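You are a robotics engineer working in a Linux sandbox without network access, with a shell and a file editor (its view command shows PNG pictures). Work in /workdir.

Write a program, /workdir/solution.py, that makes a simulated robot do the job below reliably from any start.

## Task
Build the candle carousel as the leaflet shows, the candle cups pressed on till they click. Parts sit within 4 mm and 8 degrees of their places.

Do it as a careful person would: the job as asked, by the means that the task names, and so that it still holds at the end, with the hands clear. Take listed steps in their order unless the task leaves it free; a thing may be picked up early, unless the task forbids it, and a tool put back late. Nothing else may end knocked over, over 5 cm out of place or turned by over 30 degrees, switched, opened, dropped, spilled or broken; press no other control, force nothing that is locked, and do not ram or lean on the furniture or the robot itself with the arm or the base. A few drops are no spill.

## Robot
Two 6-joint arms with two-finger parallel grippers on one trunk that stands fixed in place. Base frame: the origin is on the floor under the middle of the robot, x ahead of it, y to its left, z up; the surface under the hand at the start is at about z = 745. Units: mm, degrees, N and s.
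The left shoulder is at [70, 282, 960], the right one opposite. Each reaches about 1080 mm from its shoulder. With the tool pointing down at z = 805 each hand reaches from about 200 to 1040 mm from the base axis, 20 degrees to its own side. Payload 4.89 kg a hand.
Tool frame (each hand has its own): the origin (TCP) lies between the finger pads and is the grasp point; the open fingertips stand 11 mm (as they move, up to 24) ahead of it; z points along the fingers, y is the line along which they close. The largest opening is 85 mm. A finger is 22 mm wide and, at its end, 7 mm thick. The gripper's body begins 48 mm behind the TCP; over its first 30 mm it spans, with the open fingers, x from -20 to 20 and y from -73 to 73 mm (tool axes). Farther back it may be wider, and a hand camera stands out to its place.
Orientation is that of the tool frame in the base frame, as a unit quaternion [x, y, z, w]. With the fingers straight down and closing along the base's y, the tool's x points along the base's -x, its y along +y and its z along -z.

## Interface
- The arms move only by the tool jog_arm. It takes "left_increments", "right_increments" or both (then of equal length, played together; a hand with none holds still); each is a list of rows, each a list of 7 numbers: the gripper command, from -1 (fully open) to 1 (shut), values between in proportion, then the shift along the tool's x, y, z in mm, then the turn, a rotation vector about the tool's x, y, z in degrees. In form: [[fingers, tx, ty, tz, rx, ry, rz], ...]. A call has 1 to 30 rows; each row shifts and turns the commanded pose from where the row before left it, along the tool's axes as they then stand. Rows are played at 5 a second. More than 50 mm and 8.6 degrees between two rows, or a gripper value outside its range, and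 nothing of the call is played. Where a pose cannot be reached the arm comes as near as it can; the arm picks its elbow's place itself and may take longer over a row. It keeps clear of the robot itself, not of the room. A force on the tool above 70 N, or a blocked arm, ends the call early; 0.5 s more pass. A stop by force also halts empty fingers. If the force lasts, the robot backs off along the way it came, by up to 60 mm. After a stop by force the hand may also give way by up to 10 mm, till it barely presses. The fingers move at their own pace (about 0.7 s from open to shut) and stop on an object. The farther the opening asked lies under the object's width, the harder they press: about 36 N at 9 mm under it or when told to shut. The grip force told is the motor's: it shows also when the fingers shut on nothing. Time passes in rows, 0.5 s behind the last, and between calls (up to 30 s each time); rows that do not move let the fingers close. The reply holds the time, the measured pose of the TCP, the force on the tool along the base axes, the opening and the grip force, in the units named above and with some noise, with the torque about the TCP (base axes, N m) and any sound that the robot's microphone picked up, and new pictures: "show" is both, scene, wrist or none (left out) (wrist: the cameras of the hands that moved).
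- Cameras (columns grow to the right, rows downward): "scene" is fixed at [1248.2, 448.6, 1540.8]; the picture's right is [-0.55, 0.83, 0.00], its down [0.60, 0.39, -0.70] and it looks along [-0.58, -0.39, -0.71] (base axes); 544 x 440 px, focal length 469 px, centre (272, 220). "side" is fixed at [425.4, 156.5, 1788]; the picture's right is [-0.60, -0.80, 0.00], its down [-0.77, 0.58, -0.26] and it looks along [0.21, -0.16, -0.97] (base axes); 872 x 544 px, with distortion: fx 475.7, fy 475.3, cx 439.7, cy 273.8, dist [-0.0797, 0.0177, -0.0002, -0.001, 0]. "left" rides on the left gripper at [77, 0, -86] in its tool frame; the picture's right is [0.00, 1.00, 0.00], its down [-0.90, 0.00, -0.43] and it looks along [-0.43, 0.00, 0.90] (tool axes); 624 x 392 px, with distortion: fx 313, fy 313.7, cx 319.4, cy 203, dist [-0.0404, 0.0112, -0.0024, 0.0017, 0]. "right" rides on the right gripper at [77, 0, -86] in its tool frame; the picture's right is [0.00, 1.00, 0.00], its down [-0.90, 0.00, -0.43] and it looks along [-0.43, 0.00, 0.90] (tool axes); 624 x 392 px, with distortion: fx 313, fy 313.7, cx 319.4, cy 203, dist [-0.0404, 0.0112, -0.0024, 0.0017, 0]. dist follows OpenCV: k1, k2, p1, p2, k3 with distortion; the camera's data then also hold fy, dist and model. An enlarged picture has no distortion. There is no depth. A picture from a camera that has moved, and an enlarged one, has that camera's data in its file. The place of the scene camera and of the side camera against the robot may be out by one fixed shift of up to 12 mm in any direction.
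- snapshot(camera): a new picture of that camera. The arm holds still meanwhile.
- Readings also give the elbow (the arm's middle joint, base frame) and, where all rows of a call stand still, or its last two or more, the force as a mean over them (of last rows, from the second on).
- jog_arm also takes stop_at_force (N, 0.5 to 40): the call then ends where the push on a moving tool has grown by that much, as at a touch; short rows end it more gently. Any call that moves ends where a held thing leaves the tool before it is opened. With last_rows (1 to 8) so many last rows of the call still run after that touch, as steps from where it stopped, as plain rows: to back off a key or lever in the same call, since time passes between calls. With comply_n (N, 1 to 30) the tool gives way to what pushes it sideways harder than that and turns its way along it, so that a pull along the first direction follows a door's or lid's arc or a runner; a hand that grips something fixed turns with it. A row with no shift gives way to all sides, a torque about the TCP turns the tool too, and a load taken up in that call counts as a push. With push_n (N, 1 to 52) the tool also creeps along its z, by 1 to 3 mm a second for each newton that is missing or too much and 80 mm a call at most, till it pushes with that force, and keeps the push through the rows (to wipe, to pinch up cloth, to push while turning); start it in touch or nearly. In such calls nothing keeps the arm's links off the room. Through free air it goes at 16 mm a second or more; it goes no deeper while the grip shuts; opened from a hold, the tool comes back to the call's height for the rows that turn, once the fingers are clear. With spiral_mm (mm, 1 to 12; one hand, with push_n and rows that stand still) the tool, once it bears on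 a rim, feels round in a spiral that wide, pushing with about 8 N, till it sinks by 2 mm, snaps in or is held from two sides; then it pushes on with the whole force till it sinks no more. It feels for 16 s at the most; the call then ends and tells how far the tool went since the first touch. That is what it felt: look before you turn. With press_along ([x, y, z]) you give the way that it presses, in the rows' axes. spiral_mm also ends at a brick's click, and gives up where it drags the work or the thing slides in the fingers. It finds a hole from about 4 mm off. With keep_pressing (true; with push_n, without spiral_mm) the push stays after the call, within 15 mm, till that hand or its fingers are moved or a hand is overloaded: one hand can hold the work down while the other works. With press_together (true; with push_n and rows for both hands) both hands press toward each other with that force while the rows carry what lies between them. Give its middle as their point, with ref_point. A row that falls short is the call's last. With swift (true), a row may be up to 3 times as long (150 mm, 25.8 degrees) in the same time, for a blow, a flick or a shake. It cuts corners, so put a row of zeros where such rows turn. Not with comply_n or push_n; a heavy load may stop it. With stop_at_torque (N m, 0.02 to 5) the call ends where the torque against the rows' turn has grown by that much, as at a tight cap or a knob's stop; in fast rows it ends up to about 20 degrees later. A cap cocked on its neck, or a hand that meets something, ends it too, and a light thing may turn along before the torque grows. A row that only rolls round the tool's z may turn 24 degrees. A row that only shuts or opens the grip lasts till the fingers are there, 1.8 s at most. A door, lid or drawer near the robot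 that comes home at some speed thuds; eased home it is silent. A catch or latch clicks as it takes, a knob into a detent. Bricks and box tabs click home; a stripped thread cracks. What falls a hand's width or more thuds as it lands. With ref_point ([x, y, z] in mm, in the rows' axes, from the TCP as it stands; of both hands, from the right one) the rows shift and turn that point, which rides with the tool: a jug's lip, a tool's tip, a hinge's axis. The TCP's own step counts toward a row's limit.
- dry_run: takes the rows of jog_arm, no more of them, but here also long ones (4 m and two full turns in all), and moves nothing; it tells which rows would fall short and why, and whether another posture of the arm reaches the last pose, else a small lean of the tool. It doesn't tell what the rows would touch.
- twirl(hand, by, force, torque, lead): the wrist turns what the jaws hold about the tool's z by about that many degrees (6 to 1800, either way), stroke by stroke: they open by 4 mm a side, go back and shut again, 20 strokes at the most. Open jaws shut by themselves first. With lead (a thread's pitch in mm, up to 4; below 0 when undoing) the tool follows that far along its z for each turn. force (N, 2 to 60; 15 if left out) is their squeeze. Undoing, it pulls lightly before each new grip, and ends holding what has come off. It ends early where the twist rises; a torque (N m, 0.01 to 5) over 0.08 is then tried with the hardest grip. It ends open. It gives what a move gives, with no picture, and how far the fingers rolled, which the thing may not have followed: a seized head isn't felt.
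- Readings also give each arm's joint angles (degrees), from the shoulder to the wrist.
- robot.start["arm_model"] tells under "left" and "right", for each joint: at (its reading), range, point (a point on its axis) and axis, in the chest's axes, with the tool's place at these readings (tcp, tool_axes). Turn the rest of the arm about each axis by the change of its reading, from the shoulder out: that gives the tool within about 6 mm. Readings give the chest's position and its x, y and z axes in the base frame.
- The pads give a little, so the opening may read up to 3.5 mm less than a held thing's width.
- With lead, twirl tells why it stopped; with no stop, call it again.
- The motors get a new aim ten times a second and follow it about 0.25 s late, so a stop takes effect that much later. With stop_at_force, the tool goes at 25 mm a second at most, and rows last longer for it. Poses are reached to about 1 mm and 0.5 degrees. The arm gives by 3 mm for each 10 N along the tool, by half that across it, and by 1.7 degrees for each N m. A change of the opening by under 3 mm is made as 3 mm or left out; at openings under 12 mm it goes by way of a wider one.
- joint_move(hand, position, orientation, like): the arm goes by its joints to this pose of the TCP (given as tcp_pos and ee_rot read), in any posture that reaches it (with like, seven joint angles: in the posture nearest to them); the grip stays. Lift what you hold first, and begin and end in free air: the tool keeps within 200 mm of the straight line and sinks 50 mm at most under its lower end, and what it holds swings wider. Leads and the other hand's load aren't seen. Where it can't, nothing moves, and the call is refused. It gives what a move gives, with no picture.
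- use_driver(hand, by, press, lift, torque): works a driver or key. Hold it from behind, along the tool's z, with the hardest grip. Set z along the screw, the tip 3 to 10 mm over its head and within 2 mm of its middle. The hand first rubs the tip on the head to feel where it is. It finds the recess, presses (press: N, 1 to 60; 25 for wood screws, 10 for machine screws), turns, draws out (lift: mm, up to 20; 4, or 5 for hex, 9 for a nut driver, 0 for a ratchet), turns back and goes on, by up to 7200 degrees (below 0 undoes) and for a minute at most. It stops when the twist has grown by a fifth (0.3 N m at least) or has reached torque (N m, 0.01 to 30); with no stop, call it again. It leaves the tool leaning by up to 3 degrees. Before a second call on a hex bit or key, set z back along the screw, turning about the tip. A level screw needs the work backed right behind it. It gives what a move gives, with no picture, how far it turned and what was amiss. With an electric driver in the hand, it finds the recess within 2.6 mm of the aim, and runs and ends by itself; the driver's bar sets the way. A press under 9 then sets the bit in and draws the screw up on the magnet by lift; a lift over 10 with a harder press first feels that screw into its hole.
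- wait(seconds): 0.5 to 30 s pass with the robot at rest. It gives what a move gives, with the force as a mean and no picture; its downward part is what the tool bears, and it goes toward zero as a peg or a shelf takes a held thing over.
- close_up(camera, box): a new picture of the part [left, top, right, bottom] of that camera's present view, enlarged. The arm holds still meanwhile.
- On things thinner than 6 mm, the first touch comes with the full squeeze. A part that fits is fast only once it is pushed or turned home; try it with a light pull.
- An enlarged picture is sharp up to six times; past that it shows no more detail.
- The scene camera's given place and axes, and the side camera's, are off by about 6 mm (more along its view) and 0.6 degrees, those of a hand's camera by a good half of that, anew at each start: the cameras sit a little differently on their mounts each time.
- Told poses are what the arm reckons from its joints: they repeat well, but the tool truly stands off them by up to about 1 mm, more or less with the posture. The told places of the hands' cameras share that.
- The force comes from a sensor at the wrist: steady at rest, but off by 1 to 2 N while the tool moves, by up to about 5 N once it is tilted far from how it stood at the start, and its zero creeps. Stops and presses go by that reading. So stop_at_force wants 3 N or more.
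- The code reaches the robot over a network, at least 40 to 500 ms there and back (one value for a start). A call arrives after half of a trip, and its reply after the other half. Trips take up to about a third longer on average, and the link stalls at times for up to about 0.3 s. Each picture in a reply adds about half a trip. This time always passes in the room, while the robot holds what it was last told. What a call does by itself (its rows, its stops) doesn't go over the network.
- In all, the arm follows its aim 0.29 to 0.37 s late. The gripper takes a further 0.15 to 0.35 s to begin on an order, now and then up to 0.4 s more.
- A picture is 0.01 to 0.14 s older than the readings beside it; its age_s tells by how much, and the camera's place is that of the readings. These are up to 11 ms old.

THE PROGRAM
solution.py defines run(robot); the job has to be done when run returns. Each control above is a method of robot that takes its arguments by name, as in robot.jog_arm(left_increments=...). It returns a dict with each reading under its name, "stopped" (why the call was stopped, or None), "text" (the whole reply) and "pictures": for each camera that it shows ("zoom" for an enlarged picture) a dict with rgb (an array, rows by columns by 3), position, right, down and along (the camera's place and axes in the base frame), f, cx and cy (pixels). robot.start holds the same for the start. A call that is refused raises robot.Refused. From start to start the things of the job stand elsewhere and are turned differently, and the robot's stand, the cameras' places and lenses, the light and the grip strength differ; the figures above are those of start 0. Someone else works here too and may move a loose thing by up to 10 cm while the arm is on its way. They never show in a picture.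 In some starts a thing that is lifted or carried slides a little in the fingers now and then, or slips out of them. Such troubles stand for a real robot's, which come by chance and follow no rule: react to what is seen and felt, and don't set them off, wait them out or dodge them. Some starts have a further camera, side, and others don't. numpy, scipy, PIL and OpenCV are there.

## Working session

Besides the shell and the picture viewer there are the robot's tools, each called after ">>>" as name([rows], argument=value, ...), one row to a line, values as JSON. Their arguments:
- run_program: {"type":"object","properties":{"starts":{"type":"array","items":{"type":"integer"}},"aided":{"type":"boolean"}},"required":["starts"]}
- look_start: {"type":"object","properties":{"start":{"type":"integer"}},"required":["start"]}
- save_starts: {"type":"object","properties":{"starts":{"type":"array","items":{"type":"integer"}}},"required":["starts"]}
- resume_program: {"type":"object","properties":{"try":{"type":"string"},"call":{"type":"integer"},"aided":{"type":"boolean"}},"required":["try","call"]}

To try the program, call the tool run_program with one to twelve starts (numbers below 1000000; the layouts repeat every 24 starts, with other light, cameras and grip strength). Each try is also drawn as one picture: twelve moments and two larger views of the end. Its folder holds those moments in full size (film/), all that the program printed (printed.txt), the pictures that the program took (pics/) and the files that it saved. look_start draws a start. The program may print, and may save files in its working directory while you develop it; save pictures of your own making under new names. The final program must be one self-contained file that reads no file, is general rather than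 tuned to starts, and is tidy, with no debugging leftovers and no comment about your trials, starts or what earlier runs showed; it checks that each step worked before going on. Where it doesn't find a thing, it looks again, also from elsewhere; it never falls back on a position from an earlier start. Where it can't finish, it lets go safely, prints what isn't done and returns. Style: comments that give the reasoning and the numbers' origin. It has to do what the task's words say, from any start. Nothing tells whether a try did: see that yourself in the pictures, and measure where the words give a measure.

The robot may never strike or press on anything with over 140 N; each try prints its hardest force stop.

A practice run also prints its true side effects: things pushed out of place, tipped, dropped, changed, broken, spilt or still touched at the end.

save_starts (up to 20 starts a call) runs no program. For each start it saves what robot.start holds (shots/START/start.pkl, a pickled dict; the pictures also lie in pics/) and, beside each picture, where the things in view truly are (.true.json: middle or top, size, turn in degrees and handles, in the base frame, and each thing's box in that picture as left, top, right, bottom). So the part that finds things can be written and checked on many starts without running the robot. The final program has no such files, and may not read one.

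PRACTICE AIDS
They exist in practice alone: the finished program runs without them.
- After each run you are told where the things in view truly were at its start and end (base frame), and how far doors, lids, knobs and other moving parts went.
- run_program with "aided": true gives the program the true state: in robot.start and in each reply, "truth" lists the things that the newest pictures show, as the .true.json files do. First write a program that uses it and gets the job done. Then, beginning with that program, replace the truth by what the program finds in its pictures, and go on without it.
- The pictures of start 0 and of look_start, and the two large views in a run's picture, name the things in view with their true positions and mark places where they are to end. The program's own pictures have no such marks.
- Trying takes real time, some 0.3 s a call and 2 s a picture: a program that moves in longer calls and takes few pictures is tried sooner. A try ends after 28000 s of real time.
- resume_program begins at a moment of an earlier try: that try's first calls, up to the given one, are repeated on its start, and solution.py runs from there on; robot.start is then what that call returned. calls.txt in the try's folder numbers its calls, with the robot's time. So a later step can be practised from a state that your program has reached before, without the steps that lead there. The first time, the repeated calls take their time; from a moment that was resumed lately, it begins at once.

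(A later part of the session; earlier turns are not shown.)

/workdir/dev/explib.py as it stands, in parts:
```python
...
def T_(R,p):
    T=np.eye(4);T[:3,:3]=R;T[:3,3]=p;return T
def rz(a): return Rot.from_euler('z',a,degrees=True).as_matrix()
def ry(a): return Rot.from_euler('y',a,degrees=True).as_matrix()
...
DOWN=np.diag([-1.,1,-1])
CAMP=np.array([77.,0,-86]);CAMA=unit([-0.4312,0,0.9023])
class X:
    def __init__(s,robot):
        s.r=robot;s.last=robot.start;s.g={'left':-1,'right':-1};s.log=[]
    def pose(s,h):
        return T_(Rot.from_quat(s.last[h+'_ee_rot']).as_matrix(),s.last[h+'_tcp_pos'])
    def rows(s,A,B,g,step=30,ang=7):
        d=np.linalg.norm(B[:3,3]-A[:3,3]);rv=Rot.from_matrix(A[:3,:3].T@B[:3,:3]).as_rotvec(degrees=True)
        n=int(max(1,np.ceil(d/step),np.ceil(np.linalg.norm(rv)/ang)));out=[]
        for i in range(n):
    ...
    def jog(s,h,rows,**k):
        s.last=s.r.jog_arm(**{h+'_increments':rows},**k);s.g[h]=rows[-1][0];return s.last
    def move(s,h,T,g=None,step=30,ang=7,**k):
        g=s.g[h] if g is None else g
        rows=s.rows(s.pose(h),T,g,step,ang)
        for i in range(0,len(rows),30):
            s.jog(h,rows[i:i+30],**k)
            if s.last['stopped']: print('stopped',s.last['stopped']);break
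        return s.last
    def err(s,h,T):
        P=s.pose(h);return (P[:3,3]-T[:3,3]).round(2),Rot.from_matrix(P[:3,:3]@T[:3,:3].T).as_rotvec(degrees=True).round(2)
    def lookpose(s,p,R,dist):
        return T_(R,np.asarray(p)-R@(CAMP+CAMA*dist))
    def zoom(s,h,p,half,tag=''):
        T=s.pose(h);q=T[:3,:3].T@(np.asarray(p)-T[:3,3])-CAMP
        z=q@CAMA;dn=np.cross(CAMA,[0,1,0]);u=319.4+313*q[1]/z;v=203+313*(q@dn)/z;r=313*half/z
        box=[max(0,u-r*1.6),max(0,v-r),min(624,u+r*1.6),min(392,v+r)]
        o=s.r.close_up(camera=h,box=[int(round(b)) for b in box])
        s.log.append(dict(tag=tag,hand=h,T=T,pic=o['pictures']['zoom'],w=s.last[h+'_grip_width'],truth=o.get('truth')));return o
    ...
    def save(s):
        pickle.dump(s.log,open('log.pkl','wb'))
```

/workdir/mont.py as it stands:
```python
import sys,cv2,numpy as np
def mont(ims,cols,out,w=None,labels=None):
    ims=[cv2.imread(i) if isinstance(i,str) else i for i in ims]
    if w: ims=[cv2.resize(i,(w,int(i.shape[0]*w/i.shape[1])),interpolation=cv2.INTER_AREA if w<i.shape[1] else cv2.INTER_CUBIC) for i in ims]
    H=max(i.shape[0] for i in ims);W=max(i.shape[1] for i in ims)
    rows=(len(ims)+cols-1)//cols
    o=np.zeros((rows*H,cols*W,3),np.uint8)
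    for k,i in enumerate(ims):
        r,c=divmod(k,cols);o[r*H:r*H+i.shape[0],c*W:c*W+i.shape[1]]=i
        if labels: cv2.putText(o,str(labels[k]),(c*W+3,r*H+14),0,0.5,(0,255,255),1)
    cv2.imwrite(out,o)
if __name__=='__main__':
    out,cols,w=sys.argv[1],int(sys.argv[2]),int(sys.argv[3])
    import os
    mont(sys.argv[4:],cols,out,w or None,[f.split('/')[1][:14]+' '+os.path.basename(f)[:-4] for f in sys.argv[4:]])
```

View /workdir/tmp/m1.png

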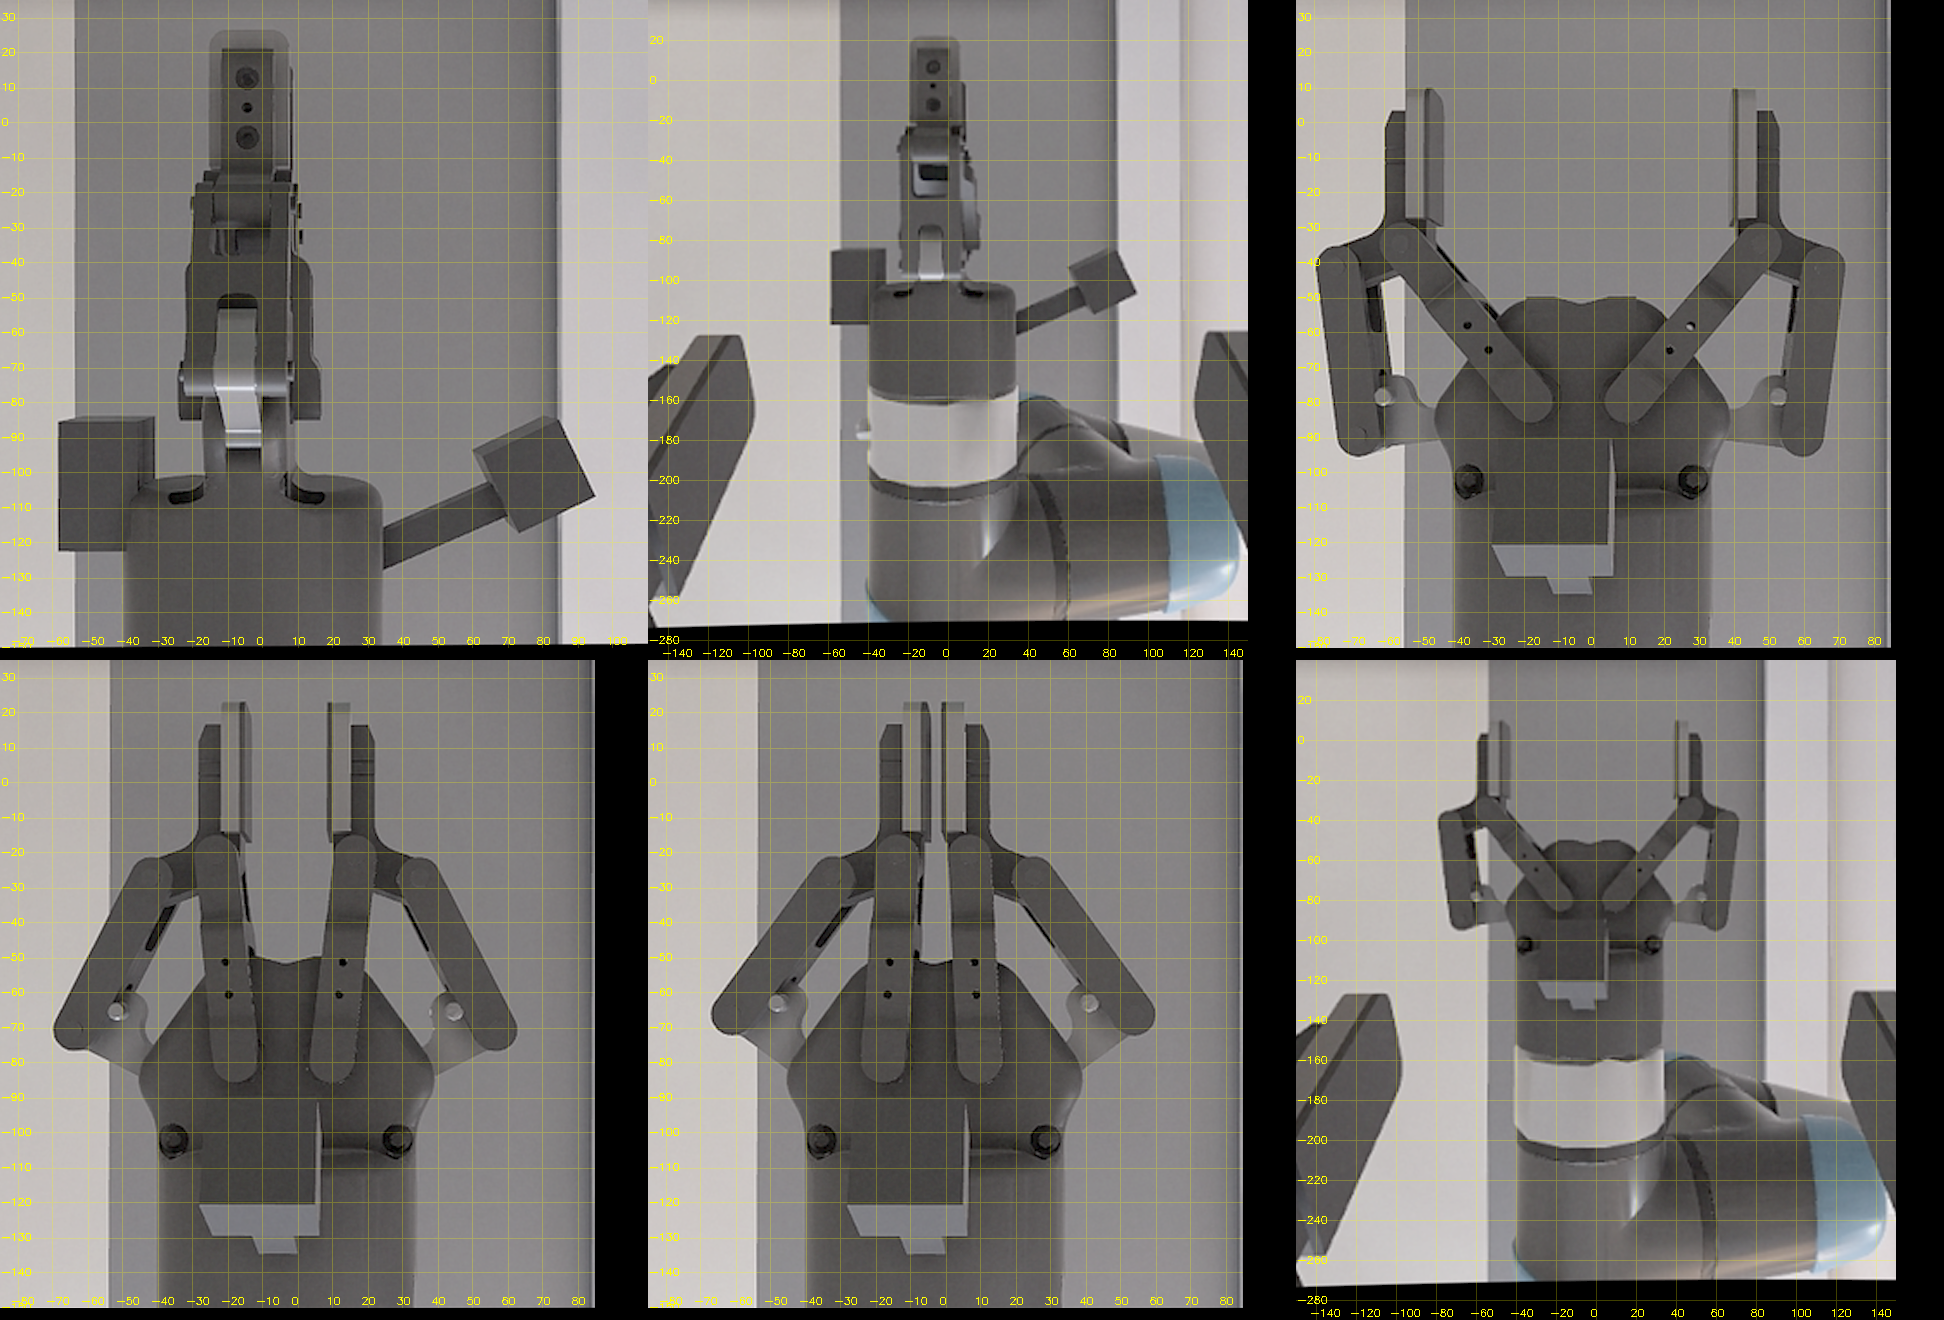

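```bash
cd /workdir; cat > dev/e3.py <<'E'
def run(robot):
    import io
    f=open('out.txt','w')
    def P(*a): print(*a,file=f)
    x=X(robot)
    h='left'
    T=T_(DOWN,[760,100,920])
    x.move(h,T); P('move',x.err(h,T))
    def e():
        a,b=x.err(h,T);return ' '.join('%5.1f'%v for v in a)+' | '+' '.join('%5.2f'%v for v in b)+' | '+str(x.last['left_joint angles'])
    for ax in (1,2,3):
        c=0
        for d in [0.3]*12+[-0.3]*12:
            r=[-1,0,0,0,0,0,0];r[ax]=d;c+=d
            x.jog(h,[r]);P('ax',ax,'%.1f'%c,e())
    rng=np.random.default_rng(0)
    for k in range(8):
        d=rng.normal(0,10,3).round(1).tolist()
        x.jog(h,[[-1,*d,0,0,0]]);x.jog(h,[[-1,*[-v for v in d],0,0,0]]);P('back',d,e())
    for k in range(4):
        d=rng.normal(0,10,3).round(1).tolist()
        x.jog(h,[[-1,*d,0,0,0]]);x.jog(h,[[-1,*[-v/10 for v in d],0,0,0]]*10);P('slowback',d,e())
    for k in range(4):
        d=rng.normal(0,10,3).round(1).tolist()
        x.jog(h,[[-1,*d,0,0,0]]);x.jog(h,[[-1,*[-v for v in d],0,0,0]],stop_at_force=10);P('guardback',d,e())
    for k in range(10):
        x.jog(h,[[-1,0,0,1,0,0,0]]*2,stop_at_force=10);P('down2',e())
    for k in range(8):
        x.jog(h,[[-1,0,0,0,0,0.2,0]]);P('rot',e())
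    f.close()
E
cat dev/explib.py dev/e3.py > solution.py
```

```text
(no output)
```

>>> run_program(starts=[0])

```text
start 0: the program ran to its end; ended at 126 s after 123 calls; force stops 0; side effects: none; picture: runs/007_start0/film.png
truly, at the start (base frame, mm): chime candle middle [674.0, 168.0, 782.0], turned 9.0 degrees; chime candle middle [900.0, 334.0, 782.0], turned -55.0 degrees; chime candle middle [683.0, 40.0, 782.0], turned -28.0 degrees; spindle middle [766.0, -144.0, 824.0], turned -90.0 degrees; turntable middle [714.0, 368.0, 766.0], turned 1.0 degrees; fir tree middle [811.0, -132.0, 778.0], turned 150.0 degrees; fir tree middle [885.0, -389.0, 778.0], turned 55.0 degrees; fir tree middle [796.0, -387.0, 778.0], turned -24.0 degrees; fan hub middle [648.0, -320.0, 770.0], turned 89.0 degrees; fan vane middle [904.0, 160.0, 760.0], turned 88.0 degrees; fan vane middle [818.0, 203.0, 765.0], turned -25.0 degrees; fan vane middle [826.0, 338.0, 760.0], turned 159.0 degrees; fan vane middle [864.0, -231.0, 771.0], turned -2.0 degrees; fan vane middle [880.0, -301.0, 760.0], turned -59.0 degrees; fan vane middle [961.0, -178.0, 751.0], turned -89.0 degrees; finial middle [886.0, -166.0, 770.0], turned -107.0 degrees
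truly, at the end (base frame, mm): chime candle middle [674.0, 168.0, 782.0], turned 9.0 degrees; chime candle middle [900.0, 334.0, 782.0], turned -55.0 degrees; chime candle middle [683.0, 40.0, 782.0], turned -28.0 degrees; spindle middle [766.0, -144.0, 824.0], turned -90.0 degrees; turntable middle [714.0, 368.0, 766.0], turned 1.0 degrees; fir tree middle [811.0, -132.0, 778.0], turned 150.0 degrees; fir tree middle [885.0, -389.0, 778.0], turned 55.0 degrees; fir tree middle [796.0, -387.0, 778.0], turned -24.0 degrees; fan hub middle [648.0, -320.0, 770.0], turned 89.0 degrees; fan vane middle [904.0, 160.0, 760.0], turned 88.0 degrees; fan vane middle [818.0, 203.0, 765.0], turned -25.0 degrees; fan vane middle [826.0, 338.0, 760.0], turned 159.0 degrees; fan vane middle [864.0, -231.0, 771.0], turned -2.0 degrees; fan vane middle [880.0, -301.0, 760.0], turned -59.0 degrees; fan vane middle [961.0, -178.0, 751.0], turned -89.0 degrees; finial middle [886.0, -166.0, 770.0], turned -107.0 degrees
```

```bash
cd /workdir; cat runs/007_start0/out.txt | sed 's/, / /g'
```

```text
move (array([ 0.1 -0.4 -0.2]) array([ 0.11 -0.11  0.  ]))
ax 1 0.3   0.0  -0.2  -0.2 |  0.11 -0.11  0.00 | [14.6 41.8 0.0 65.3 107.2 90.1 14.6]
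ax 1 0.6   0.0  -0.2  -0.2 |  0.11 -0.11  0.00 | [14.6 41.8 0.0 65.3 107.2 90.1 14.6]
ax 1 0.9  -1.1   0.1  -0.5 |  0.11 -0.11  0.00 | [14.6 41.6 0.0 65.6 107.3 90.1 14.6]
ax 1 1.2  -1.0   0.1  -0.6 |  0.11 -0.11  0.00 | [14.6 41.6 0.0 65.6 107.3 90.1 14.6]
ax 1 1.5  -1.0   0.1  -0.6 |  0.11 -0.11  0.00 | [14.6 41.6 0.0 65.6 107.3 90.1 14.6]
ax 1 1.8  -1.9  -0.4  -0.5 |  0.11 -0.11  0.00 | [14.6 41.5 0.0 65.8 107.4 90.1 14.6]
ax 1 2.1  -1.9  -0.4  -0.4 |  0.11 -0.11  0.00 | [14.6 41.6 0.0 65.8 107.4 90.1 14.6]
ax 1 2.4  -2.4   0.3  -0.7 |  0.11 -0.11  0.00 | [14.6 41.5 0.0 66.0 107.4 90.1 14.6]
ax 1 2.7  -2.4   0.5  -0.5 |  0.11 -0.11  0.00 | [14.6 41.4 0.0 66.0 107.5 90.1 14.6]
ax 1 3.0  -3.6  -0.1  -0.6 |  0.11 -0.11  0.00 | [14.7 41.4 0.0 66.1 107.5 90.1 14.6]
ax 1 3.3  -3.6  -0.1  -0.6 |  0.11 -0.11  0.00 | [14.6 41.4 0.0 66.1 107.5 90.1 14.6]
ax 1 3.6  -3.6  -0.1  -0.6 |  0.11 -0.11  0.00 | [14.6 41.4 0.0 66.1 107.5 90.1 14.6]
ax 1 3.3  -3.6  -0.1  -0.6 |  0.11 -0.11  0.00 | [14.6 41.4 0.0 66.1 107.5 90.1 14.6]
ax 1 3.0  -3.6  -0.1  -0.6 |  0.11 -0.11  0.00 | [14.6 41.4 0.0 66.1 107.5 90.1 14.6]
ax 1 2.7  -3.6  -0.1  -0.6 |  0.11 -0.11  0.00 | [14.6 41.4 0.0 66.1 107.5 90.1 14.6]
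ax 1 2.4  -2.3   0.5  -0.6 |  0.11 -0.11  0.00 | [14.6 41.4 0.0 66.0 107.5 90.1 14.6]
ax 1 2.1  -2.3   0.4  -0.6 |  0.11 -0.11  0.00 | [14.6 41.4 0.0 66.0 107.5 90.1 14.6]
ax 1 1.8  -2.1  -0.4  -0.4 |  0.11 -0.11  0.00 | [14.6 41.5 0.0 65.8 107.4 90.1 14.6]
ax 1 1.5  -2.1  -0.2  -0.2 |  0.11 -0.11  0.00 | [14.6 41.5 0.0 65.8 107.4 90.1 14.6]
ax 1 1.2  -1.2   0.5  -0.3 |  0.11 -0.11  0.00 | [14.6 41.6 0.0 65.7 107.3 90.1 14.6]
ax 1 0.9  -1.2   0.5  -0.3 |  0.11 -0.11  0.00 | [14.6 41.6 0.0 65.7 107.3 90.1 14.6]
ax 1 0.6  -1.2   0.5  -0.4 |  0.11 -0.11  0.00 | [14.6 41.6 0.0 65.7 107.3 90.1 14.6]
ax 1 0.3  -0.1  -0.2  -0.4 |  0.11 -0.11  0.00 | [14.6 41.8 0.0 65.4 107.2 90.1 14.6]
ax 1 -0.0  -0.1  -0.2  -0.2 |  0.11 -0.11  0.00 | [14.6 41.7 0.0 65.4 107.2 90.1 14.6]
ax 2 0.3  -0.2  -0.2  -0.3 |  0.11 -0.11  0.00 | [14.6 41.7 0.0 65.4 107.2 90.1 14.6]
ax 2 0.6  -0.1  -0.2  -0.3 |  0.11 -0.11  0.00 | [14.6 41.7 0.0 65.4 107.2 90.1 14.6]
ax 2 0.9   0.2   1.5  -0.3 |  0.11 -0.11  0.00 | [14.5 41.7 0.0 65.4 107.2 90.1 14.5]
ax 2 1.2   0.1   1.3  -0.3 |  0.11 -0.11  0.00 | [14.5 41.7 0.0 65.4 107.2 90.1 14.5]
ax 2 1.5   0.1   1.3  -0.3 |  0.11 -0.11  0.00 | [14.5 41.7 0.0 65.4 107.2 90.1 14.5]
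ax 2 1.8  -0.5   1.9  -0.1 |  0.11 -0.11  0.00 | [14.4 41.6 0.0 65.7 107.3 90.1 14.4]
ax 2 2.1  -0.5   1.8  -0.1 |  0.11 -0.11  0.00 | [14.4 41.6 0.0 65.6 107.3 90.1 14.4]
ax 2 2.4   0.5   2.3  -0.4 |  0.11 -0.11  0.00 | [14.4 41.7 0.0 65.5 107.2 90.1 14.4]
ax 2 2.7   0.4   2.2  -0.4 |  0.11 -0.11  0.00 | [14.4 41.7 0.0 65.5 107.2 90.1 14.4]
ax 2 3.0   0.0   3.2  -0.6 |  0.11 -0.11  0.00 | [14.3 41.6 0.0 65.7 107.3 90.1 14.3]
ax 2 3.3   0.0   3.1  -0.5 |  0.11 -0.11  0.00 | [14.3 41.6 0.0 65.7 107.3 90.1 14.3]
ax 2 3.6   0.0   3.1  -0.5 |  0.11 -0.11  0.00 | [14.3 41.6 0.0 65.7 107.3 90.1 14.3]
ax 2 3.3   0.0   3.1  -0.5 |  0.11 -0.11  0.00 | [14.3 41.6 0.0 65.7 107.3 90.1 14.3]
ax 2 3.0   0.0   3.1  -0.5 |  0.11 -0.11  0.00 | [14.3 41.6 0.0 65.7 107.3 90.1 14.3]
ax 2 2.7   0.0   3.1  -0.5 |  0.11 -0.11  0.00 | [14.3 41.6 0.0 65.7 107.3 90.1 14.3]
ax 2 2.4   0.5   2.4  -0.4 |  0.11 -0.11  0.00 | [14.4 41.7 0.0 65.5 107.2 90.1 14.4]
ax 2 2.1   0.5   2.5  -0.4 |  0.11 -0.11  0.00 | [14.4 41.7 0.0 65.5 107.2 90.1 14.4]
ax 2 1.8  -0.5   1.8  -0.5 |  0.11 -0.11  0.00 | [14.4 41.6 0.0 65.6 107.3 90.1 14.4]
ax 2 1.5  -0.5   1.8  -0.4 |  0.11 -0.11  0.00 | [14.4 41.6 0.0 65.6 107.3 90.1 14.4]
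ax 2 1.2   0.3   0.8  -0.3 |  0.11 -0.11  0.00 | [14.5 41.7 0.0 65.4 107.2 90.1 14.5]
ax 2 0.9   0.3   0.9  -0.4 |  0.11 -0.11  0.00 | [14.5 41.7 0.0 65.4 107.2 90.1 14.5]
ax 2 0.6   0.3   0.9  -0.3 |  0.11 -0.11  0.00 | [14.5 41.7 0.0 65.4 107.2 90.1 14.5]
ax 2 0.3   0.3   0.9  -0.4 |  0.11 -0.11  0.00 | [14.5 41.7 0.0 65.4 107.2 90.1 14.5]
ax 2 -0.0  -0.2  -0.1  -0.4 |  0.11 -0.11  0.00 | [14.6 41.8 0.0 65.3 107.2 90.1 14.6]
ax 3 0.3  -0.2   0.0  -0.3 |  0.11 -0.11  0.00 | [14.6 41.8 0.0 65.3 107.2 90.1 14.6]
ax 3 0.6   0.1  -0.3  -1.0 |  0.11 -0.11  0.00 | [14.6 41.8 0.0 65.4 107.3 90.1 14.6]
ax 3 0.9   0.1  -0.3  -0.7 |  0.11 -0.11  0.00 | [14.6 41.8 0.0 65.4 107.2 90.1 14.6]
ax 3 1.2  -0.3   0.1  -1.8 |  0.11 -0.11  0.00 | [14.6 41.8 0.0 65.4 107.3 90.1 14.6]
ax 3 1.5  -0.3   0.1  -1.5 |  0.11 -0.11  0.00 | [14.6 41.8 0.0 65.4 107.3 90.1 14.6]
ax 3 1.8   0.0  -0.1  -2.6 |  0.11 -0.11  0.00 | [14.6 41.9 0.0 65.5 107.4 90.1 14.6]
ax 3 2.1   0.0  -0.1  -2.2 |  0.11 -0.11  0.00 | [14.6 41.8 0.0 65.5 107.4 90.1 14.6]
ax 3 2.4   0.0  -0.1  -3.0 |  0.11 -0.11  0.00 | [14.6 41.9 0.0 65.5 107.5 90.1 14.6]
ax 3 2.7   0.0  -0.1  -2.6 |  0.11 -0.11  0.00 | [14.6 41.9 0.0 65.5 107.5 90.1 14.6]
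ax 3 3.0  -0.1  -0.1  -3.5 |  0.11 -0.11  0.00 | [14.6 41.9 0.0 65.6 107.6 90.1 14.6]
ax 3 3.3  -0.1  -0.1  -3.2 |  0.11 -0.11  0.00 | [14.6 41.9 0.0 65.6 107.5 90.1 14.6]
ax 3 3.6  -0.1  -0.1  -3.2 |  0.11 -0.11  0.00 | [14.6 41.9 0.0 65.6 107.5 90.1 14.6]
ax 3 3.3  -0.1  -0.1  -3.2 |  0.11 -0.11  0.00 | [14.6 41.9 0.0 65.6 107.5 90.1 14.6]
ax 3 3.0  -0.1  -0.1  -3.2 |  0.11 -0.11  0.00 | [14.6 41.9 0.0 65.6 107.5 90.1 14.6]
ax 3 2.7  -0.1  -0.1  -3.2 |  0.11 -0.11  0.00 | [14.6 41.9 0.0 65.6 107.5 90.1 14.6]
ax 3 2.4  -0.1  -0.1  -2.5 |  0.11 -0.11  0.00 | [14.6 41.9 0.0 65.5 107.4 90.1 14.6]
ax 3 2.1  -0.1  -0.1  -2.8 |  0.11 -0.11  0.00 | [14.6 41.9 0.0 65.5 107.4 90.1 14.6]
ax 3 1.8  -0.1  -0.1  -2.8 |  0.11 -0.11  0.00 | [14.6 41.9 0.0 65.5 107.4 90.1 14.6]
ax 3 1.5  -0.1  -0.3  -1.6 |  0.11 -0.11  0.00 | [14.6 41.8 0.0 65.4 107.3 90.1 14.6]
ax 3 1.2  -0.1  -0.3  -1.6 |  0.11 -0.11  0.00 | [14.6 41.8 0.0 65.4 107.3 90.1 14.6]
ax 3 0.9  -0.1  -0.3  -1.6 |  0.11 -0.11  0.00 | [14.6 41.8 0.0 65.4 107.3 90.1 14.6]
ax 3 0.6  -0.2  -0.2  -0.5 |  0.11 -0.11  0.00 | [14.6 41.8 0.0 65.4 107.2 90.1 14.6]
ax 3 0.3  -0.2  -0.2  -0.5 |  0.11 -0.11  0.00 | [14.6 41.8 0.0 65.4 107.2 90.1 14.6]
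ax 3 -0.0  -0.2  -0.2  -0.5 |  0.11 -0.11  0.00 | [14.6 41.8 0.0 65.4 107.2 90.1 14.6]
back [1.3 -1.3 6.4]   0.0  -0.2  -0.5 |  0.11 -0.11  0.00 | [14.6 41.8 0.0 65.4 107.2 90.1 14.6]
back [1.0 -5.4 3.6]   0.0   0.4  -0.1 |  0.00 -0.11  0.00 | [14.5 41.7 0.0 65.4 107.2 90.1 14.5]
back [13.0 9.5 -7.0]  -0.3  -0.1  -0.4 |  0.11  0.00  0.00 | [14.6 41.8 0.0 65.4 107.1 90.1 14.6]
back [-12.7 -6.2 0.4]   0.2   0.0  -0.6 |  0.00 -0.11  0.00 | [14.6 41.8 0.0 65.4 107.2 90.1 14.5]
back [-23.3 -2.2 -12.5]  -0.6  -0.1  -0.9 |  0.11 -0.11  0.00 | [14.6 41.7 0.0 65.5 107.4 90.1 14.6]
back [-7.3 -5.4 -3.2]   0.2   0.2  -0.4 |  0.00 -0.11  0.00 | [14.5 41.8 0.0 65.4 107.3 90.1 14.5]
back [4.1 10.4 -1.3]  -0.2  -0.1  -0.2 |  0.11 -0.11  0.00 | [14.6 41.7 0.0 65.4 107.1 90.1 14.6]
back [13.7 -6.7 3.5]  -0.1   0.0  -0.5 |  0.00 -0.11  0.00 | [14.6 41.7 0.0 65.4 107.2 90.1 14.5]
slowback [9.0 0.9 -7.4]  -0.1  -0.5   0.3 |  0.11 -0.11  0.00 | [14.6 41.8 0.0 65.2 107.1 90.1 14.6]
slowback [-9.2 -4.6 2.2]   0.3   0.2   0.2 |  0.11 -0.11  0.00 | [14.5 41.8 0.0 65.3 107.1 90.1 14.5]
slowback [-10.1 -2.1 -1.6]   0.5   0.2  -0.7 |  0.11 -0.11  0.00 | [14.6 41.8 0.0 65.3 107.2 90.1 14.5]
slowback [5.4 2.1 3.6]  -0.8   0.4  -0.3 |  0.11 -0.11  0.00 | [14.5 41.6 0.0 65.6 107.3 90.1 14.5]
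guardback [-6.5 -1.3 7.8]  -0.5   0.6  -0.1 |  0.11 -0.11  0.00 | [14.5 41.7 0.0 65.5 107.2 90.1 14.5]
guardback [14.9 -12.6 15.1]  -0.3   0.8   0.1 |  0.11 -0.11  0.00 | [14.5 41.7 0.0 65.5 107.2 90.1 14.5]
guardback [13.5 7.8 2.6]  -0.7   0.3   0.0 |  0.11 -0.11  0.00 | [14.6 41.7 0.0 65.5 107.2 90.1 14.5]
guardback [-3.1 14.6 19.6]  -0.7   0.1   0.1 |  0.11 -0.11  0.00 | [14.6 41.6 0.0 65.5 107.2 90.1 14.6]
down2  -0.3   0.0  -2.3 |  0.11 -0.11  0.00 | [14.6 41.8 0.0 65.6 107.4 90.1 14.6]
down2  -0.5   0.2  -4.0 |  0.11 -0.11  0.00 | [14.6 41.9 0.0 65.7 107.6 90.1 14.6]
down2  -0.4  -0.1  -5.8 |  0.11 -0.11  0.00 | [14.6 42.0 0.0 65.9 107.9 90.1 14.6]
down2  -0.6   0.1  -7.9 |  0.11 -0.11  0.00 | [14.6 42.0 0.0 66.0 108.1 90.1 14.6]
down2  -0.4   0.0 -10.4 |  0.11 -0.11  0.00 | [14.6 42.1 0.0 66.2 108.4 90.1 14.6]
down2  -0.4   0.0 -12.2 |  0.11 -0.11  0.00 | [14.6 42.2 0.0 66.3 108.6 90.1 14.6]
down2  -0.2  -0.2 -13.7 |  0.11 -0.11  0.00 | [14.6 42.3 0.0 66.5 108.8 90.1 14.6]
down2  -0.5  -0.1 -15.8 |  0.11 -0.11  0.00 | [14.6 42.4 0.0 66.6 109.1 90.1 14.6]
down2  -0.6   0.2 -17.8 |  0.11 -0.11  0.00 | [14.6 42.5 0.0 66.7 109.3 90.1 14.6]
down2  -0.5   0.0 -20.2 |  0.11 -0.11  0.00 | [14.6 42.7 0.0 66.8 109.5 90.1 14.6]
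rot  -0.3   0.1 -20.4 |  0.11 -0.11  0.00 | [14.6 42.7 0.0 66.8 109.6 90.1 14.5]
rot  -0.2   0.3 -20.4 | -0.23  0.34  0.00 | [14.4 42.8 0.0 66.5 109.0 89.7 14.4]
rot  -0.2   0.2 -20.3 | -0.23  0.34  0.00 | [14.4 42.8 0.0 66.5 109.0 89.7 14.4]
rot  -0.3   0.0 -20.4 |  0.23  0.57  0.00 | [14.5 43.0 0.0 66.0 108.4 90.0 14.5]
rot  -0.1   0.2 -20.4 | -0.11  1.03  0.00 | [14.4 43.2 0.0 65.6 107.8 89.7 14.4]
rot  -0.2   0.1 -20.4 | -0.11  1.03  0.00 | [14.4 43.2 0.0 65.7 107.8 89.7 14.4]
rot  -0.2   0.1 -20.4 | -0.11  1.03  0.00 | [14.4 43.2 0.0 65.7 107.8 89.7 14.4]
rot  -0.1   0.1 -20.4 |  0.11  1.83  0.00 | [14.4 43.6 0.0 64.8 106.6 89.6 14.4]
```

```bash
mkdir -p /workdir/src; cd /workdir; cat > src/a_base.py <<'E'
import itertools

import cv2
import numpy as np
from scipy.spatial import ConvexHull
from scipy.spatial.transform import Rotation

X, Y, Z = np.eye(3)


# ---------------------------------------------------------------------------------------------
# Poses: 4 x 4 matrices, in mm. Angles are in degrees unless a comment says otherwise.
# ---------------------------------------------------------------------------------------------

def norm(v):
    return np.sqrt(np.sum(np.square(v), -1))


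def unit(v):
    v = np.asarray(v, float)
    return v / np.maximum(norm(v), 1e-9)[..., None]


def pose(rot=np.eye(3), at=(0, 0, 0)):
    t = np.eye(4)
    t[:3, :3], t[:3, 3] = rot, at
    return t


def shift(v):
    return pose(at=v)


def turn(axis, angle):
    """The pose that turns about an axis through the origin."""
    return pose(cv2.Rodrigues(unit(axis) * np.radians(angle))[0])


def inv(t):
    return pose(t[:3, :3].T, -t[:3, :3].T @ t[:3, 3])


def move(t, points):
    return np.asarray(points, float) @ t[:3, :3].T + t[:3, 3]


def turn_about(point, axis, angle):
    return shift(point) @ turn(axis, angle) @ shift(-np.asarray(point, float))


def rotvec(rot):
    """Rotation vector, in radians."""
    return Rotation.from_matrix(rot[..., :3, :3]).as_rotvec()


def angle_between(a, b):
    return np.degrees(np.arccos(np.clip(np.sum(unit(a) * unit(b), -1), -1, 1)))


def swing(a, b):
    """The smallest turn that takes direction a to direction b."""
    axis = np.cross(a, b)
    if norm(axis) < 1e-9:
        axis = np.cross(a, X if abs(unit(a)[0]) < 0.9 else Y)
    return turn(axis, angle_between(a, b))


def heading(v):
    return np.degrees(np.arctan2(v[..., 1], v[..., 0]))


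def wrap(angle, period=360.0):
    return (angle + period / 2) % period - period / 2


def ring(radius, angle, z=0.0):
    a = np.radians(angle)
    return np.stack(np.broadcast_arrays(radius * np.cos(a), radius * np.sin(a), z), -1).astype(float)


def skew(v):
    return np.cross(np.eye(3), v)


def nudged(t, step, pivot):
    """Pose t, shifted by step[:3] and turned by step[3:] (radians) about a pivot."""
    rot = cv2.Rodrigues(np.asarray(step[3:], float))[0]
    return pose(rot @ t[:3, :3], rot @ (t[:3, 3] - pivot) + pivot + step[:3])


def offset(t, ref, point=(0, 0, 0)):
    """How far pose t stands off ref: the shift of one of its points, then the turn in radians."""
    return np.r_[move(t, point) - move(ref, point), rotvec(t[:3, :3] @ ref[:3, :3].T)]
E
cat > dev/kin.py <<'E'
class Kinematics:
    """One arm's joint angles for tool poses, in closed form, from the robot's own arm model.

    The arm swings about an upright axis; shoulder, elbow and first wrist joint work in one
    upright plane; the last two wrist axes cross in the wrist's centre. Only the posture that the
    arm starts in (elbow up, wrist not flipped) is used.
    """

    def __init__(self, model, chest):
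        joints = [0, 1, 3, 4, 5, 6]
        self.at = np.array(model["at"])[joints]
        self.limits = np.array(model["range"])[joints]
        p = move(chest, np.array(model["point"])[joints])
        a = np.array(model["axis"])[joints] @ chest[:3, :3].T
        tool = chest @ pose(np.array(model["tool_axes"]).T, model["tcp"])
        wrist = p[5] + np.dot(p[4] - p[5], a[5]) * a[5]
        self.shoulder = np.array([p[0, 0], p[0, 1], p[1, 2]])
        self.hand = norm(tool[:3, 3] - wrist)
        self.aside = np.dot(wrist - p[0], a[1])
        self.upper = norm(np.cross(p[2] - p[1], a[1]))
        self.fore = norm(np.cross(p[3] - p[2], a[1]))
        self.link = np.dot(wrist - p[3], a[4])
        self.signs = np.array([np.sign(a[0, 2]), 1, 1, 1, np.sign(np.dot(a[4], np.cross(a[1], Z))), 1])
        self.zero = np.zeros(6)
        self.zero = self.at - self.solve(tool[None])[0][0]

    def solve(self, tools):
        """Joint angles (nan where out of reach) and the places of elbow, wrist joint and wrist."""
        z, x = tools[:, :3, 2], tools[:, :3, 0]
        wrist = tools[:, :3, 3] - self.hand * z
        v = wrist - self.shoulder
        with np.errstate(invalid="ignore"):
            azimuth = heading(v) - np.degrees(np.arcsin(self.aside / norm(v[:, :2])))
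            out, side = ring(1, azimuth), ring(1, azimuth + 90)
            link = unit(np.cross(z, side))
            joint = wrist - self.link * link
            r, h = np.sum((joint - self.shoulder) * out, 1), joint[:, 2] - self.shoulder[2]
            bend = np.arccos((r * r + h * h - self.upper ** 2 - self.fore ** 2) / (2 * self.upper * self.fore))
        lean = np.arctan2(r, h) - np.arctan2(self.fore * np.sin(bend), self.upper + self.fore * np.cos(bend))
        pitch = np.arctan2(link[:, 2], np.sum(link * out, 1))
        yaw = np.arcsin(np.clip(np.sum(z * side, 1), -1, 1))
        roll = np.arctan2(np.sum(np.cross(link, x) * z, 1), -np.sum(link * x, 1))
        q = np.column_stack([azimuth, np.degrees([lean, bend, lean + bend + pitch, yaw, roll]).T])
        q = q * self.signs + self.zero
        q[:, 5] = wrap(q[:, 5])
        elbow = self.shoulder + self.upper * (np.sin(lean)[:, None] * out + np.cos(lean)[:, None] * Z)
        return q, elbow, joint, wrist
E
cat > dev/testkin.py <<'E'
exec(open('src/a_base.py').read());exec(open('dev/kin.py').read())
import pickle
for s in (0,6):
    st=pickle.load(open(f'shots/{s}/start.pkl','rb'))
    chest=pose(np.array(st['chest axes']).T,st['chest position'])
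    for h in('left','right'):
        m=st['arm_model'][h];k=Kinematics(m,chest);print(h,k.shoulder,k.hand,k.aside,k.upper,k.fore,k.link,k.signs,k.zero.round(2))
        rng=np.random.default_rng(0)
        for t in range(3):
            dq=rng.uniform(-25,25,7);dq[2]=0;dq[6]*=5
            T=np.eye(4)
            for j in range(7):
                if j!=2:T=T@turn_about(m['point'][j],m['axis'][j],dq[j])
            T=chest@T@pose(np.array(m['tool_axes']).T,m['tcp'])
            print((k.solve(T[None])[0][0]-np.delete(np.array(m['at'])+dq,2)).round(2))
E
python3 dev/testkin.py
```

```text
left [ 59.9 420.  960. ] 242.0806726536307 -133.9481825551916 424.9669991825804 391.959531523766 100.0359130269068 [-1.  1.  1.  1.  1.  1.] [-0.e+00 -0.e+00  1.e-02  1.e-02  9.e+01 -0.e+00]
[ 0.  0. -0. -0.  0. -0.]
[-0. -0.  0.  0.  0. -0.]
[-0. -0.  0.  0. -0. -0.]
right [  59.9 -420.   960. ] 242.0989802065231 134.0251288985202 425.0557374235786 392.0758799474613 -100.00045398965722 [ 1.  1.  1.  1. -1.  1.] [ -0.   -29.32  42.18  12.86  89.99  11.68]
[ -0.      nan    nan    nan  -0.   -53.32]
[ -0.    -2.52  24.4   21.88   0.   233.21]
[ -0.    -1.11   7.96   6.84  -0.   235.84]
left [ 59.732 420.024 959.9  ] 242.0206387596496 -133.9560518037331 424.99634255487433 391.97211407466534 99.99679793856377 [-1.  1.  1.  1.  1.  1.] [ 2.e-02  0.e+00 -0.e+00 -0.e+00  9.e+01  0.e+00]
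[ 0.  0. -0.  0.  0.  0.]
[-0.01  0.   -0.01 -0.    0.   -0.01]
[-0.01  0.   -0.01 -0.   -0.   -0.01]
right [  60.068 -419.976  959.9  ] 241.98799805278736 133.9797101314939 425.0175510305955 391.9692314576458 -100.0114497492928 [ 1.  1.  1.  1. -1.  1.] [-3.000e-02 -2.882e+01  2.110e+01 -7.710e+00  9.000e+01 -8.283e+01]
[ 2.000e-02 -1.240e+00 -1.915e+01 -2.040e+01  2.000e-02 -5.333e+01]
[-2.0000e-02  8.4500e+00  1.5280e+01  2.3730e+01  1.0000e-02  2.3323e+02]
[-3.0000e-02  1.1100e+00  5.2300e+00  6.3400e+00 -0.0000e+00  2.3587e+02]
```

```bash
cd /workdir; sed -i 's/self.link = np.dot(wrist - p\[3\], a\[4\])/self.link = abs(np.dot(wrist - p[3], a[4]))/' dev/kin.py; python3 dev/testkin.py | cut -c1-150 | tail -12
cat > dev/e4.py <<'E'
def run(robot):
    x=X_(robot)
    st=robot.start
    chest=pose(np.array(st['chest axes']).T,st['chest position'])
    K={h:Kinematics(st['arm_model'][h],chest) for h in('left','right')}
    tr=st['truth']
    def first(name,pred=lambda t:True):
        return [np.array(t['centre']) for t in tr if t['name']==name and pred(t)]
    sp=first('spindle')[0]
    is0=abs(first('turntable')[0][0]-714)<2
    if is0:
        views={'left':[('turntable',[714,368,766],40),('cuply',[607,355,757],18),('cup',[688,224,764],18),('candle',[674,168,782],34),('vane',[826,338,760],38),('ring',[756,180,758],22),('stand',[834,280,762],16),('pin',[755,55,775],12),('bush',[790,-10,780],20),('base',[790,-10,765],85)],
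           'right':[('hub',[648,-320,770],40),('tree',[796,-387,778],30),('vstand',[864,-231,768],38),('finial',[886,-166,770],20),('spfoot',[766,-144,775],26),('sptop',[766,-144,885],16),('vaneinv',[961,-178,751],38)]}
    else:
        views={'right':[('finly',[975,-287,754],22),('treely',[971,-63,756],30),('tree',[708,-279,778],30),('vane',[658,-237,760],38)],'left':[('candle',[647,27,782],34)]}
    for h in views:
        for tag,p,half in views[h]:
            for az,tilt,d in ((-35,45,290),(35,45,290),(0,20,230),(70,5,230),(-70,5,230),(0,-20,220)):
                R=rz(az+(-15 if h=='left' else 15))@ry(-tilt)@DOWN
                for dd in (d,d+50,d+100):
                    T=x.lookpose(p,R,dd)
                    q=K[h].solve(T[None])[0][0]
                    pts=move(T,[[0,0,10],[0,60,0],[0,-60,0],[0,0,-60],[80,0,-100],[0,0,-120]])
                    near=norm(pts[:,:2]-sp[:2]).min()<90 and pts[:,2].min()<925
                    ok=np.isfinite(q).all() and q[2]>15 and not near and pts[:,2].min()>835 and (pts[:,0]-960-(pts[:,2]-745)*.6).max()<0
                    if ok: break
                if not ok: continue
                A=x.pose(h)
                lo=min(A[2,3],T[2,3])
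                seg=np.linspace(A[:3,3],T[:3,3],20)
                if lo<945 and norm(seg[:,:2]-sp[:2]).min()<190:
                    for B in (A,T):
                        B=B.copy();B[2,3]=max(B[2,3],950);B[0,3]-=15;x.move(h,B,step=45,ang=8.3)
                x.move(h,T,step=45,ang=8.3)
                x.zoom(h,p,half,tag)
        B=x.pose(h);B[2,3]=1000;B[0,3]-=40;x.move(h,B)
        x.move(h,T_(DOWN,[560,380 if h=='left' else -380,1050]),step=45,ang=8.3)
    x.save()
E
(sed 's/^class X:/class X_:/' dev/explib.py; cat src/a_base.py dev/kin.py dev/e4.py) > solution.py
```

```text
right [  59.9 -420.   960. ] 242.0989802065231 134.0251288985202 425.0557374235786 392.0758799474613 100.00045398965722 [ 1.  1.  1.  1. -1.  1.] [-0.
[ -0.     0.     0.     0.    -0.   -53.32]
[ -0.    -0.     0.     0.     0.   233.21]
[ -0.    -0.     0.    -0.    -0.   235.84]
left [ 59.732 420.024 959.9  ] 242.0206387596496 -133.9560518037331 424.99634255487433 391.97211407466534 99.99679793856377 [-1.  1.  1.  1.  1.  1.] 
[ 0.  0. -0.  0.  0.  0.]
[-0.01  0.   -0.01 -0.    0.   -0.01]
[-0.01  0.   -0.01 -0.   -0.   -0.01]
right [  60.068 -419.976  959.9  ] 241.98799805278736 133.9797101314939 425.0175510305955 391.9692314576458 100.0114497492928 [ 1.  1.  1.  1. -1.  1.
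[ 2.000e-02  1.000e-02  0.000e+00  1.000e-02  2.000e-02 -5.333e+01]
[-2.0000e-02 -0.0000e+00 -0.0000e+00  0.0000e+00  1.0000e-02  2.3323e+02]
[-3.0000e-02 -0.0000e+00  0.0000e+00 -0.0000e+00 -0.0000e+00  2.3587e+02]
```

>>> run_program(starts=[48,14], aided=true)

```text
start 48: the program ran to its end; ended at 396 s after 248 calls; force stops 1, the hardest at 74 N; side effects: none; picture: runs/008_start48/film.png
truly, at the start (base frame, mm): chime candle middle [674.0, 168.0, 782.0], turned 9.0 degrees; chime candle middle [900.0, 334.0, 782.0], turned -55.0 degrees; chime candle middle [683.0, 40.0, 782.0], turned -28.0 degrees; spindle middle [766.0, -144.0, 824.0], turned -90.0 degrees; turntable middle [714.0, 368.0, 766.0], turned 1.0 degrees; fir tree middle [811.0, -132.0, 778.0], turned 150.0 degrees; fir tree middle [885.0, -389.0, 778.0], turned 55.0 degrees; fir tree middle [796.0, -387.0, 778.0], turned -24.0 degrees; fan hub middle [648.0, -320.0, 770.0], turned 89.0 degrees; fan vane middle [904.0, 160.0, 760.0], turned 88.0 degrees; fan vane middle [818.0, 203.0, 765.0], turned -25.0 degrees; fan vane middle [826.0, 338.0, 760.0], turned 159.0 degrees; fan vane middle [864.0, -231.0, 771.0], turned -2.0 degrees; fan vane middle [880.0, -301.0, 760.0], turned -59.0 degrees; fan vane middle [961.0, -178.0, 751.0], turned -89.0 degrees; finial middle [886.0, -166.0, 770.0], turned -107.0 degrees
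truly, at the end (base frame, mm): chime candle middle [674.0, 168.0, 782.0], turned 9.0 degrees; chime candle middle [900.0, 334.0, 782.0], turned -55.0 degrees; chime candle middle [683.0, 40.0, 782.0], turned -28.0 degrees; spindle middle [766.0, -144.0, 824.0], turned -90.0 degrees; turntable middle [714.0, 368.0, 766.0], turned 1.0 degrees; fir tree middle [811.0, -132.0, 778.0], turned 150.0 degrees; fir tree middle [885.0, -389.0, 778.0], turned 55.0 degrees; fir tree middle [796.0, -387.0, 778.0], turned -24.0 degrees; fan hub middle [648.0, -320.0, 770.0], turned 89.0 degrees; fan vane middle [904.0, 160.0, 760.0], turned 88.0 degrees; fan vane middle [818.0, 203.0, 765.0], turned -25.0 degrees; fan vane middle [826.0, 338.0, 760.0], turned 159.0 degrees; fan vane middle [864.0, -231.0, 771.0], turned -2.0 degrees; fan vane middle [880.0, -301.0, 760.0], turned -59.0 degrees; fan vane middle [961.0, -178.0, 751.0], turned -89.0 degrees; finial middle [886.0, -166.0, 770.0], turned -107.0 degrees
stopped stopped in row 8 (left hand): the arm was blocked (hand on something outside); the commanded pose is now the measured one
stopped stopped in row 6 (left hand): the arm was blocked; the commanded pose is now the measured one
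stopped stopped in row 15 (left hand): the arm was blocked (forearm on something outside); the commanded pose is now the measured one
stopped stopped in row 5 (left hand): the arm was blocked; the commanded pose is now the measured one
stopped stopped in row 17 (left hand): the arm was blocked (forearm on something outside); the commanded pose is now the measured one
stopped stopped in row 8 (left hand): the arm was blocked; the commanded pose is now the measured one
stopped stopped in row 8 (left hand): the arm was blocked (forearm on something outside); the commanded pose is now the measured one
stopped stopped in row 9 (left hand): the arm was blocked; the commanded pose is now the measured one
stopped stopped in row 8 (left hand): the arm was blocked (forearm on something outside); the commanded pose is now the measured one
stopped stopped in row 9 (left hand): the force on the tool passed its limit at 74 N (the readings are from after the stop) (hand on the other arm); the commanded pose is now the measured one
stopped stopped in row 2 (left hand): the arm was blocked (hand on the other arm); the commanded pose is now the measured one
stopped stopped in row 9 (right hand): the arm was blocked (forearm on something outside); the commanded pose is now the measured one
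stopped stopped in row 7 (right hand): the arm was blocked (forearm on something outside); the commanded pose is now the measured one
stopped stopped in row 6 (right hand): the arm was blocked; the commanded pose is now the measured one
stopped stopped in row 9 (right hand): the arm was blocked (forearm on something outside); the commanded pose is now the measured one
stopped stopped in row 3 (right hand): the arm was blocked; the commanded pose is now the measured one
stopped stopped in row 14 (right hand): the arm was blocked (forearm on something outside); the commanded pose is now the measured one
stopped stopped in row 2 (right hand): the arm was blocked; the commanded pose is now the measured one
stopped stopped in row 3 (right hand): the arm was blocked; the commanded pose is now the measured one

start 14: the program ran to its end; ended at 90 s after 66 calls; force stops 0; side effects: none; picture: runs/008_start14/film.png
truly, at the start (base frame, mm): chime candle middle [647.0, 27.0, 782.0], turned -112.0 degrees; chime candle middle [671.0, -88.0, 782.0], turned 45.0 degrees; chime candle middle [667.0, -44.0, 782.0], turned 61.0 degrees; spindle middle [766.0, -144.0, 824.0], turned -90.0 degrees; turntable middle [648.0, 304.0, 766.0], turned -75.0 degrees; fir tree middle [971.0, -63.0, 756.0], turned -87.0 degrees; fir tree middle [939.0, -349.0, 778.0], turned -123.0 degrees; fir tree middle [708.0, -279.0, 778.0], turned -36.0 degrees; fan hub middle [670.0, -419.0, 770.0], turned -79.0 degrees; fan vane middle [812.0, 144.0, 762.0], turned 50.0 degrees; fan vane middle [864.0, 210.0, 771.0], turned 0.0 degrees; fan vane middle [865.0, 295.0, 760.0], turned 117.0 degrees; fan vane middle [827.0, -238.0, 766.0], turned -26.0 degrees; fan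 vane middle [658.0, -237.0, 760.0], turned 91.0 degrees; fan vane middle [799.0, -391.0, 760.0], turned 126.0 degrees; finial middle [975.0, -287.0, 754.0], turned -97.0 degrees
truly, at the end (base frame, mm): chime candle middle [647.0, 27.0, 782.0], turned -112.0 degrees; chime candle middle [671.0, -88.0, 782.0], turned 45.0 degrees; chime candle middle [667.0, -44.0, 782.0], turned 61.0 degrees; spindle middle [766.0, -144.0, 824.0], turned -90.0 degrees; turntable middle [648.0, 304.0, 766.0], turned -75.0 degrees; fir tree middle [971.0, -63.0, 756.0], turned -87.0 degrees; fir tree middle [939.0, -349.0, 778.0], turned -123.0 degrees; fir tree middle [708.0, -279.0, 778.0], turned -36.0 degrees; fan hub middle [670.0, -419.0, 770.0], turned -79.0 degrees; fan vane middle [812.0, 144.0, 762.0], turned 50.0 degrees; fan vane middle [864.0, 210.0, 771.0], turned 0.0 degrees; fan vane middle [865.0, 295.0, 760.0], turned 117.0 degrees; fan vane middle [827.0, -238.0, 766.0], turned -26.0 degrees; fan vane middle [658.0, -237.0, 760.0], turned 91.0 degrees; fan vane middle [799.0, -391.0, 760.0], turned 126.0 degrees; finial middle [975.0, -287.0, 754.0], turned -97.0 degrees
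stopped stopped in row 10 (right hand): the arm was blocked (forearm on something outside); the commanded pose is now the measured one
stopped stopped in row 9 (right hand): the arm was blocked (forearm on something outside); the commanded pose is now the measured one
stopped stopped in row 9 (right hand): the arm was blocked (forearm on something outside); the commanded pose is now the measured one
```

```bash
cd /workdir; python3 - <<'E'
exec(open('src/a_base.py').read());exec(open('dev/kin.py').read())
import pickle
st=pickle.load(open(f'shots/48/start.pkl','rb'))
chest=pose(np.array(st['chest axes']).T,st['chest position'])
K={h:Kinematics(st['arm_model'][h],chest) for h in('left','right')}
for r in ('48','14'):
  for l in pickle.load(open(f'runs/008_start{r}/log.pkl','rb')):
    T=l['T'];q,e,j,w=K[l['hand']].solve(T[None])
    if abs(j[0,1])>480 or abs(w[0,1])>480: print(l['tag'],l['hand'],'tcp',T[:3,3].round(),'z',T[:3,2].round(2),'el',e[0].round(),'j',j[0].round(),'w',w[0].round())
E
python3 mont.py tmp/m2.png 3 620 shots/17/pics/000_scene.png shots/17/pics/000_side.png shots/5/pics/000_side.png shots/6/pics/000_side.png shots/22/pics/000_scene.png shots/23/pics/000_scene.png
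```

```text
turntable left tcp [591. 408. 896.] z [ 0.41 -0.38 -0.83] el [ 123.  454. 1379.] j [ 406.  455. 1075.] w [ 491.  502. 1097.]
hub right tcp [ 532. -385.  856.] z [ 0.58  0.4  -0.71] el [ 150. -480. 1371.] j [ 314. -430.  994.] w [ 392. -482. 1028.]
```

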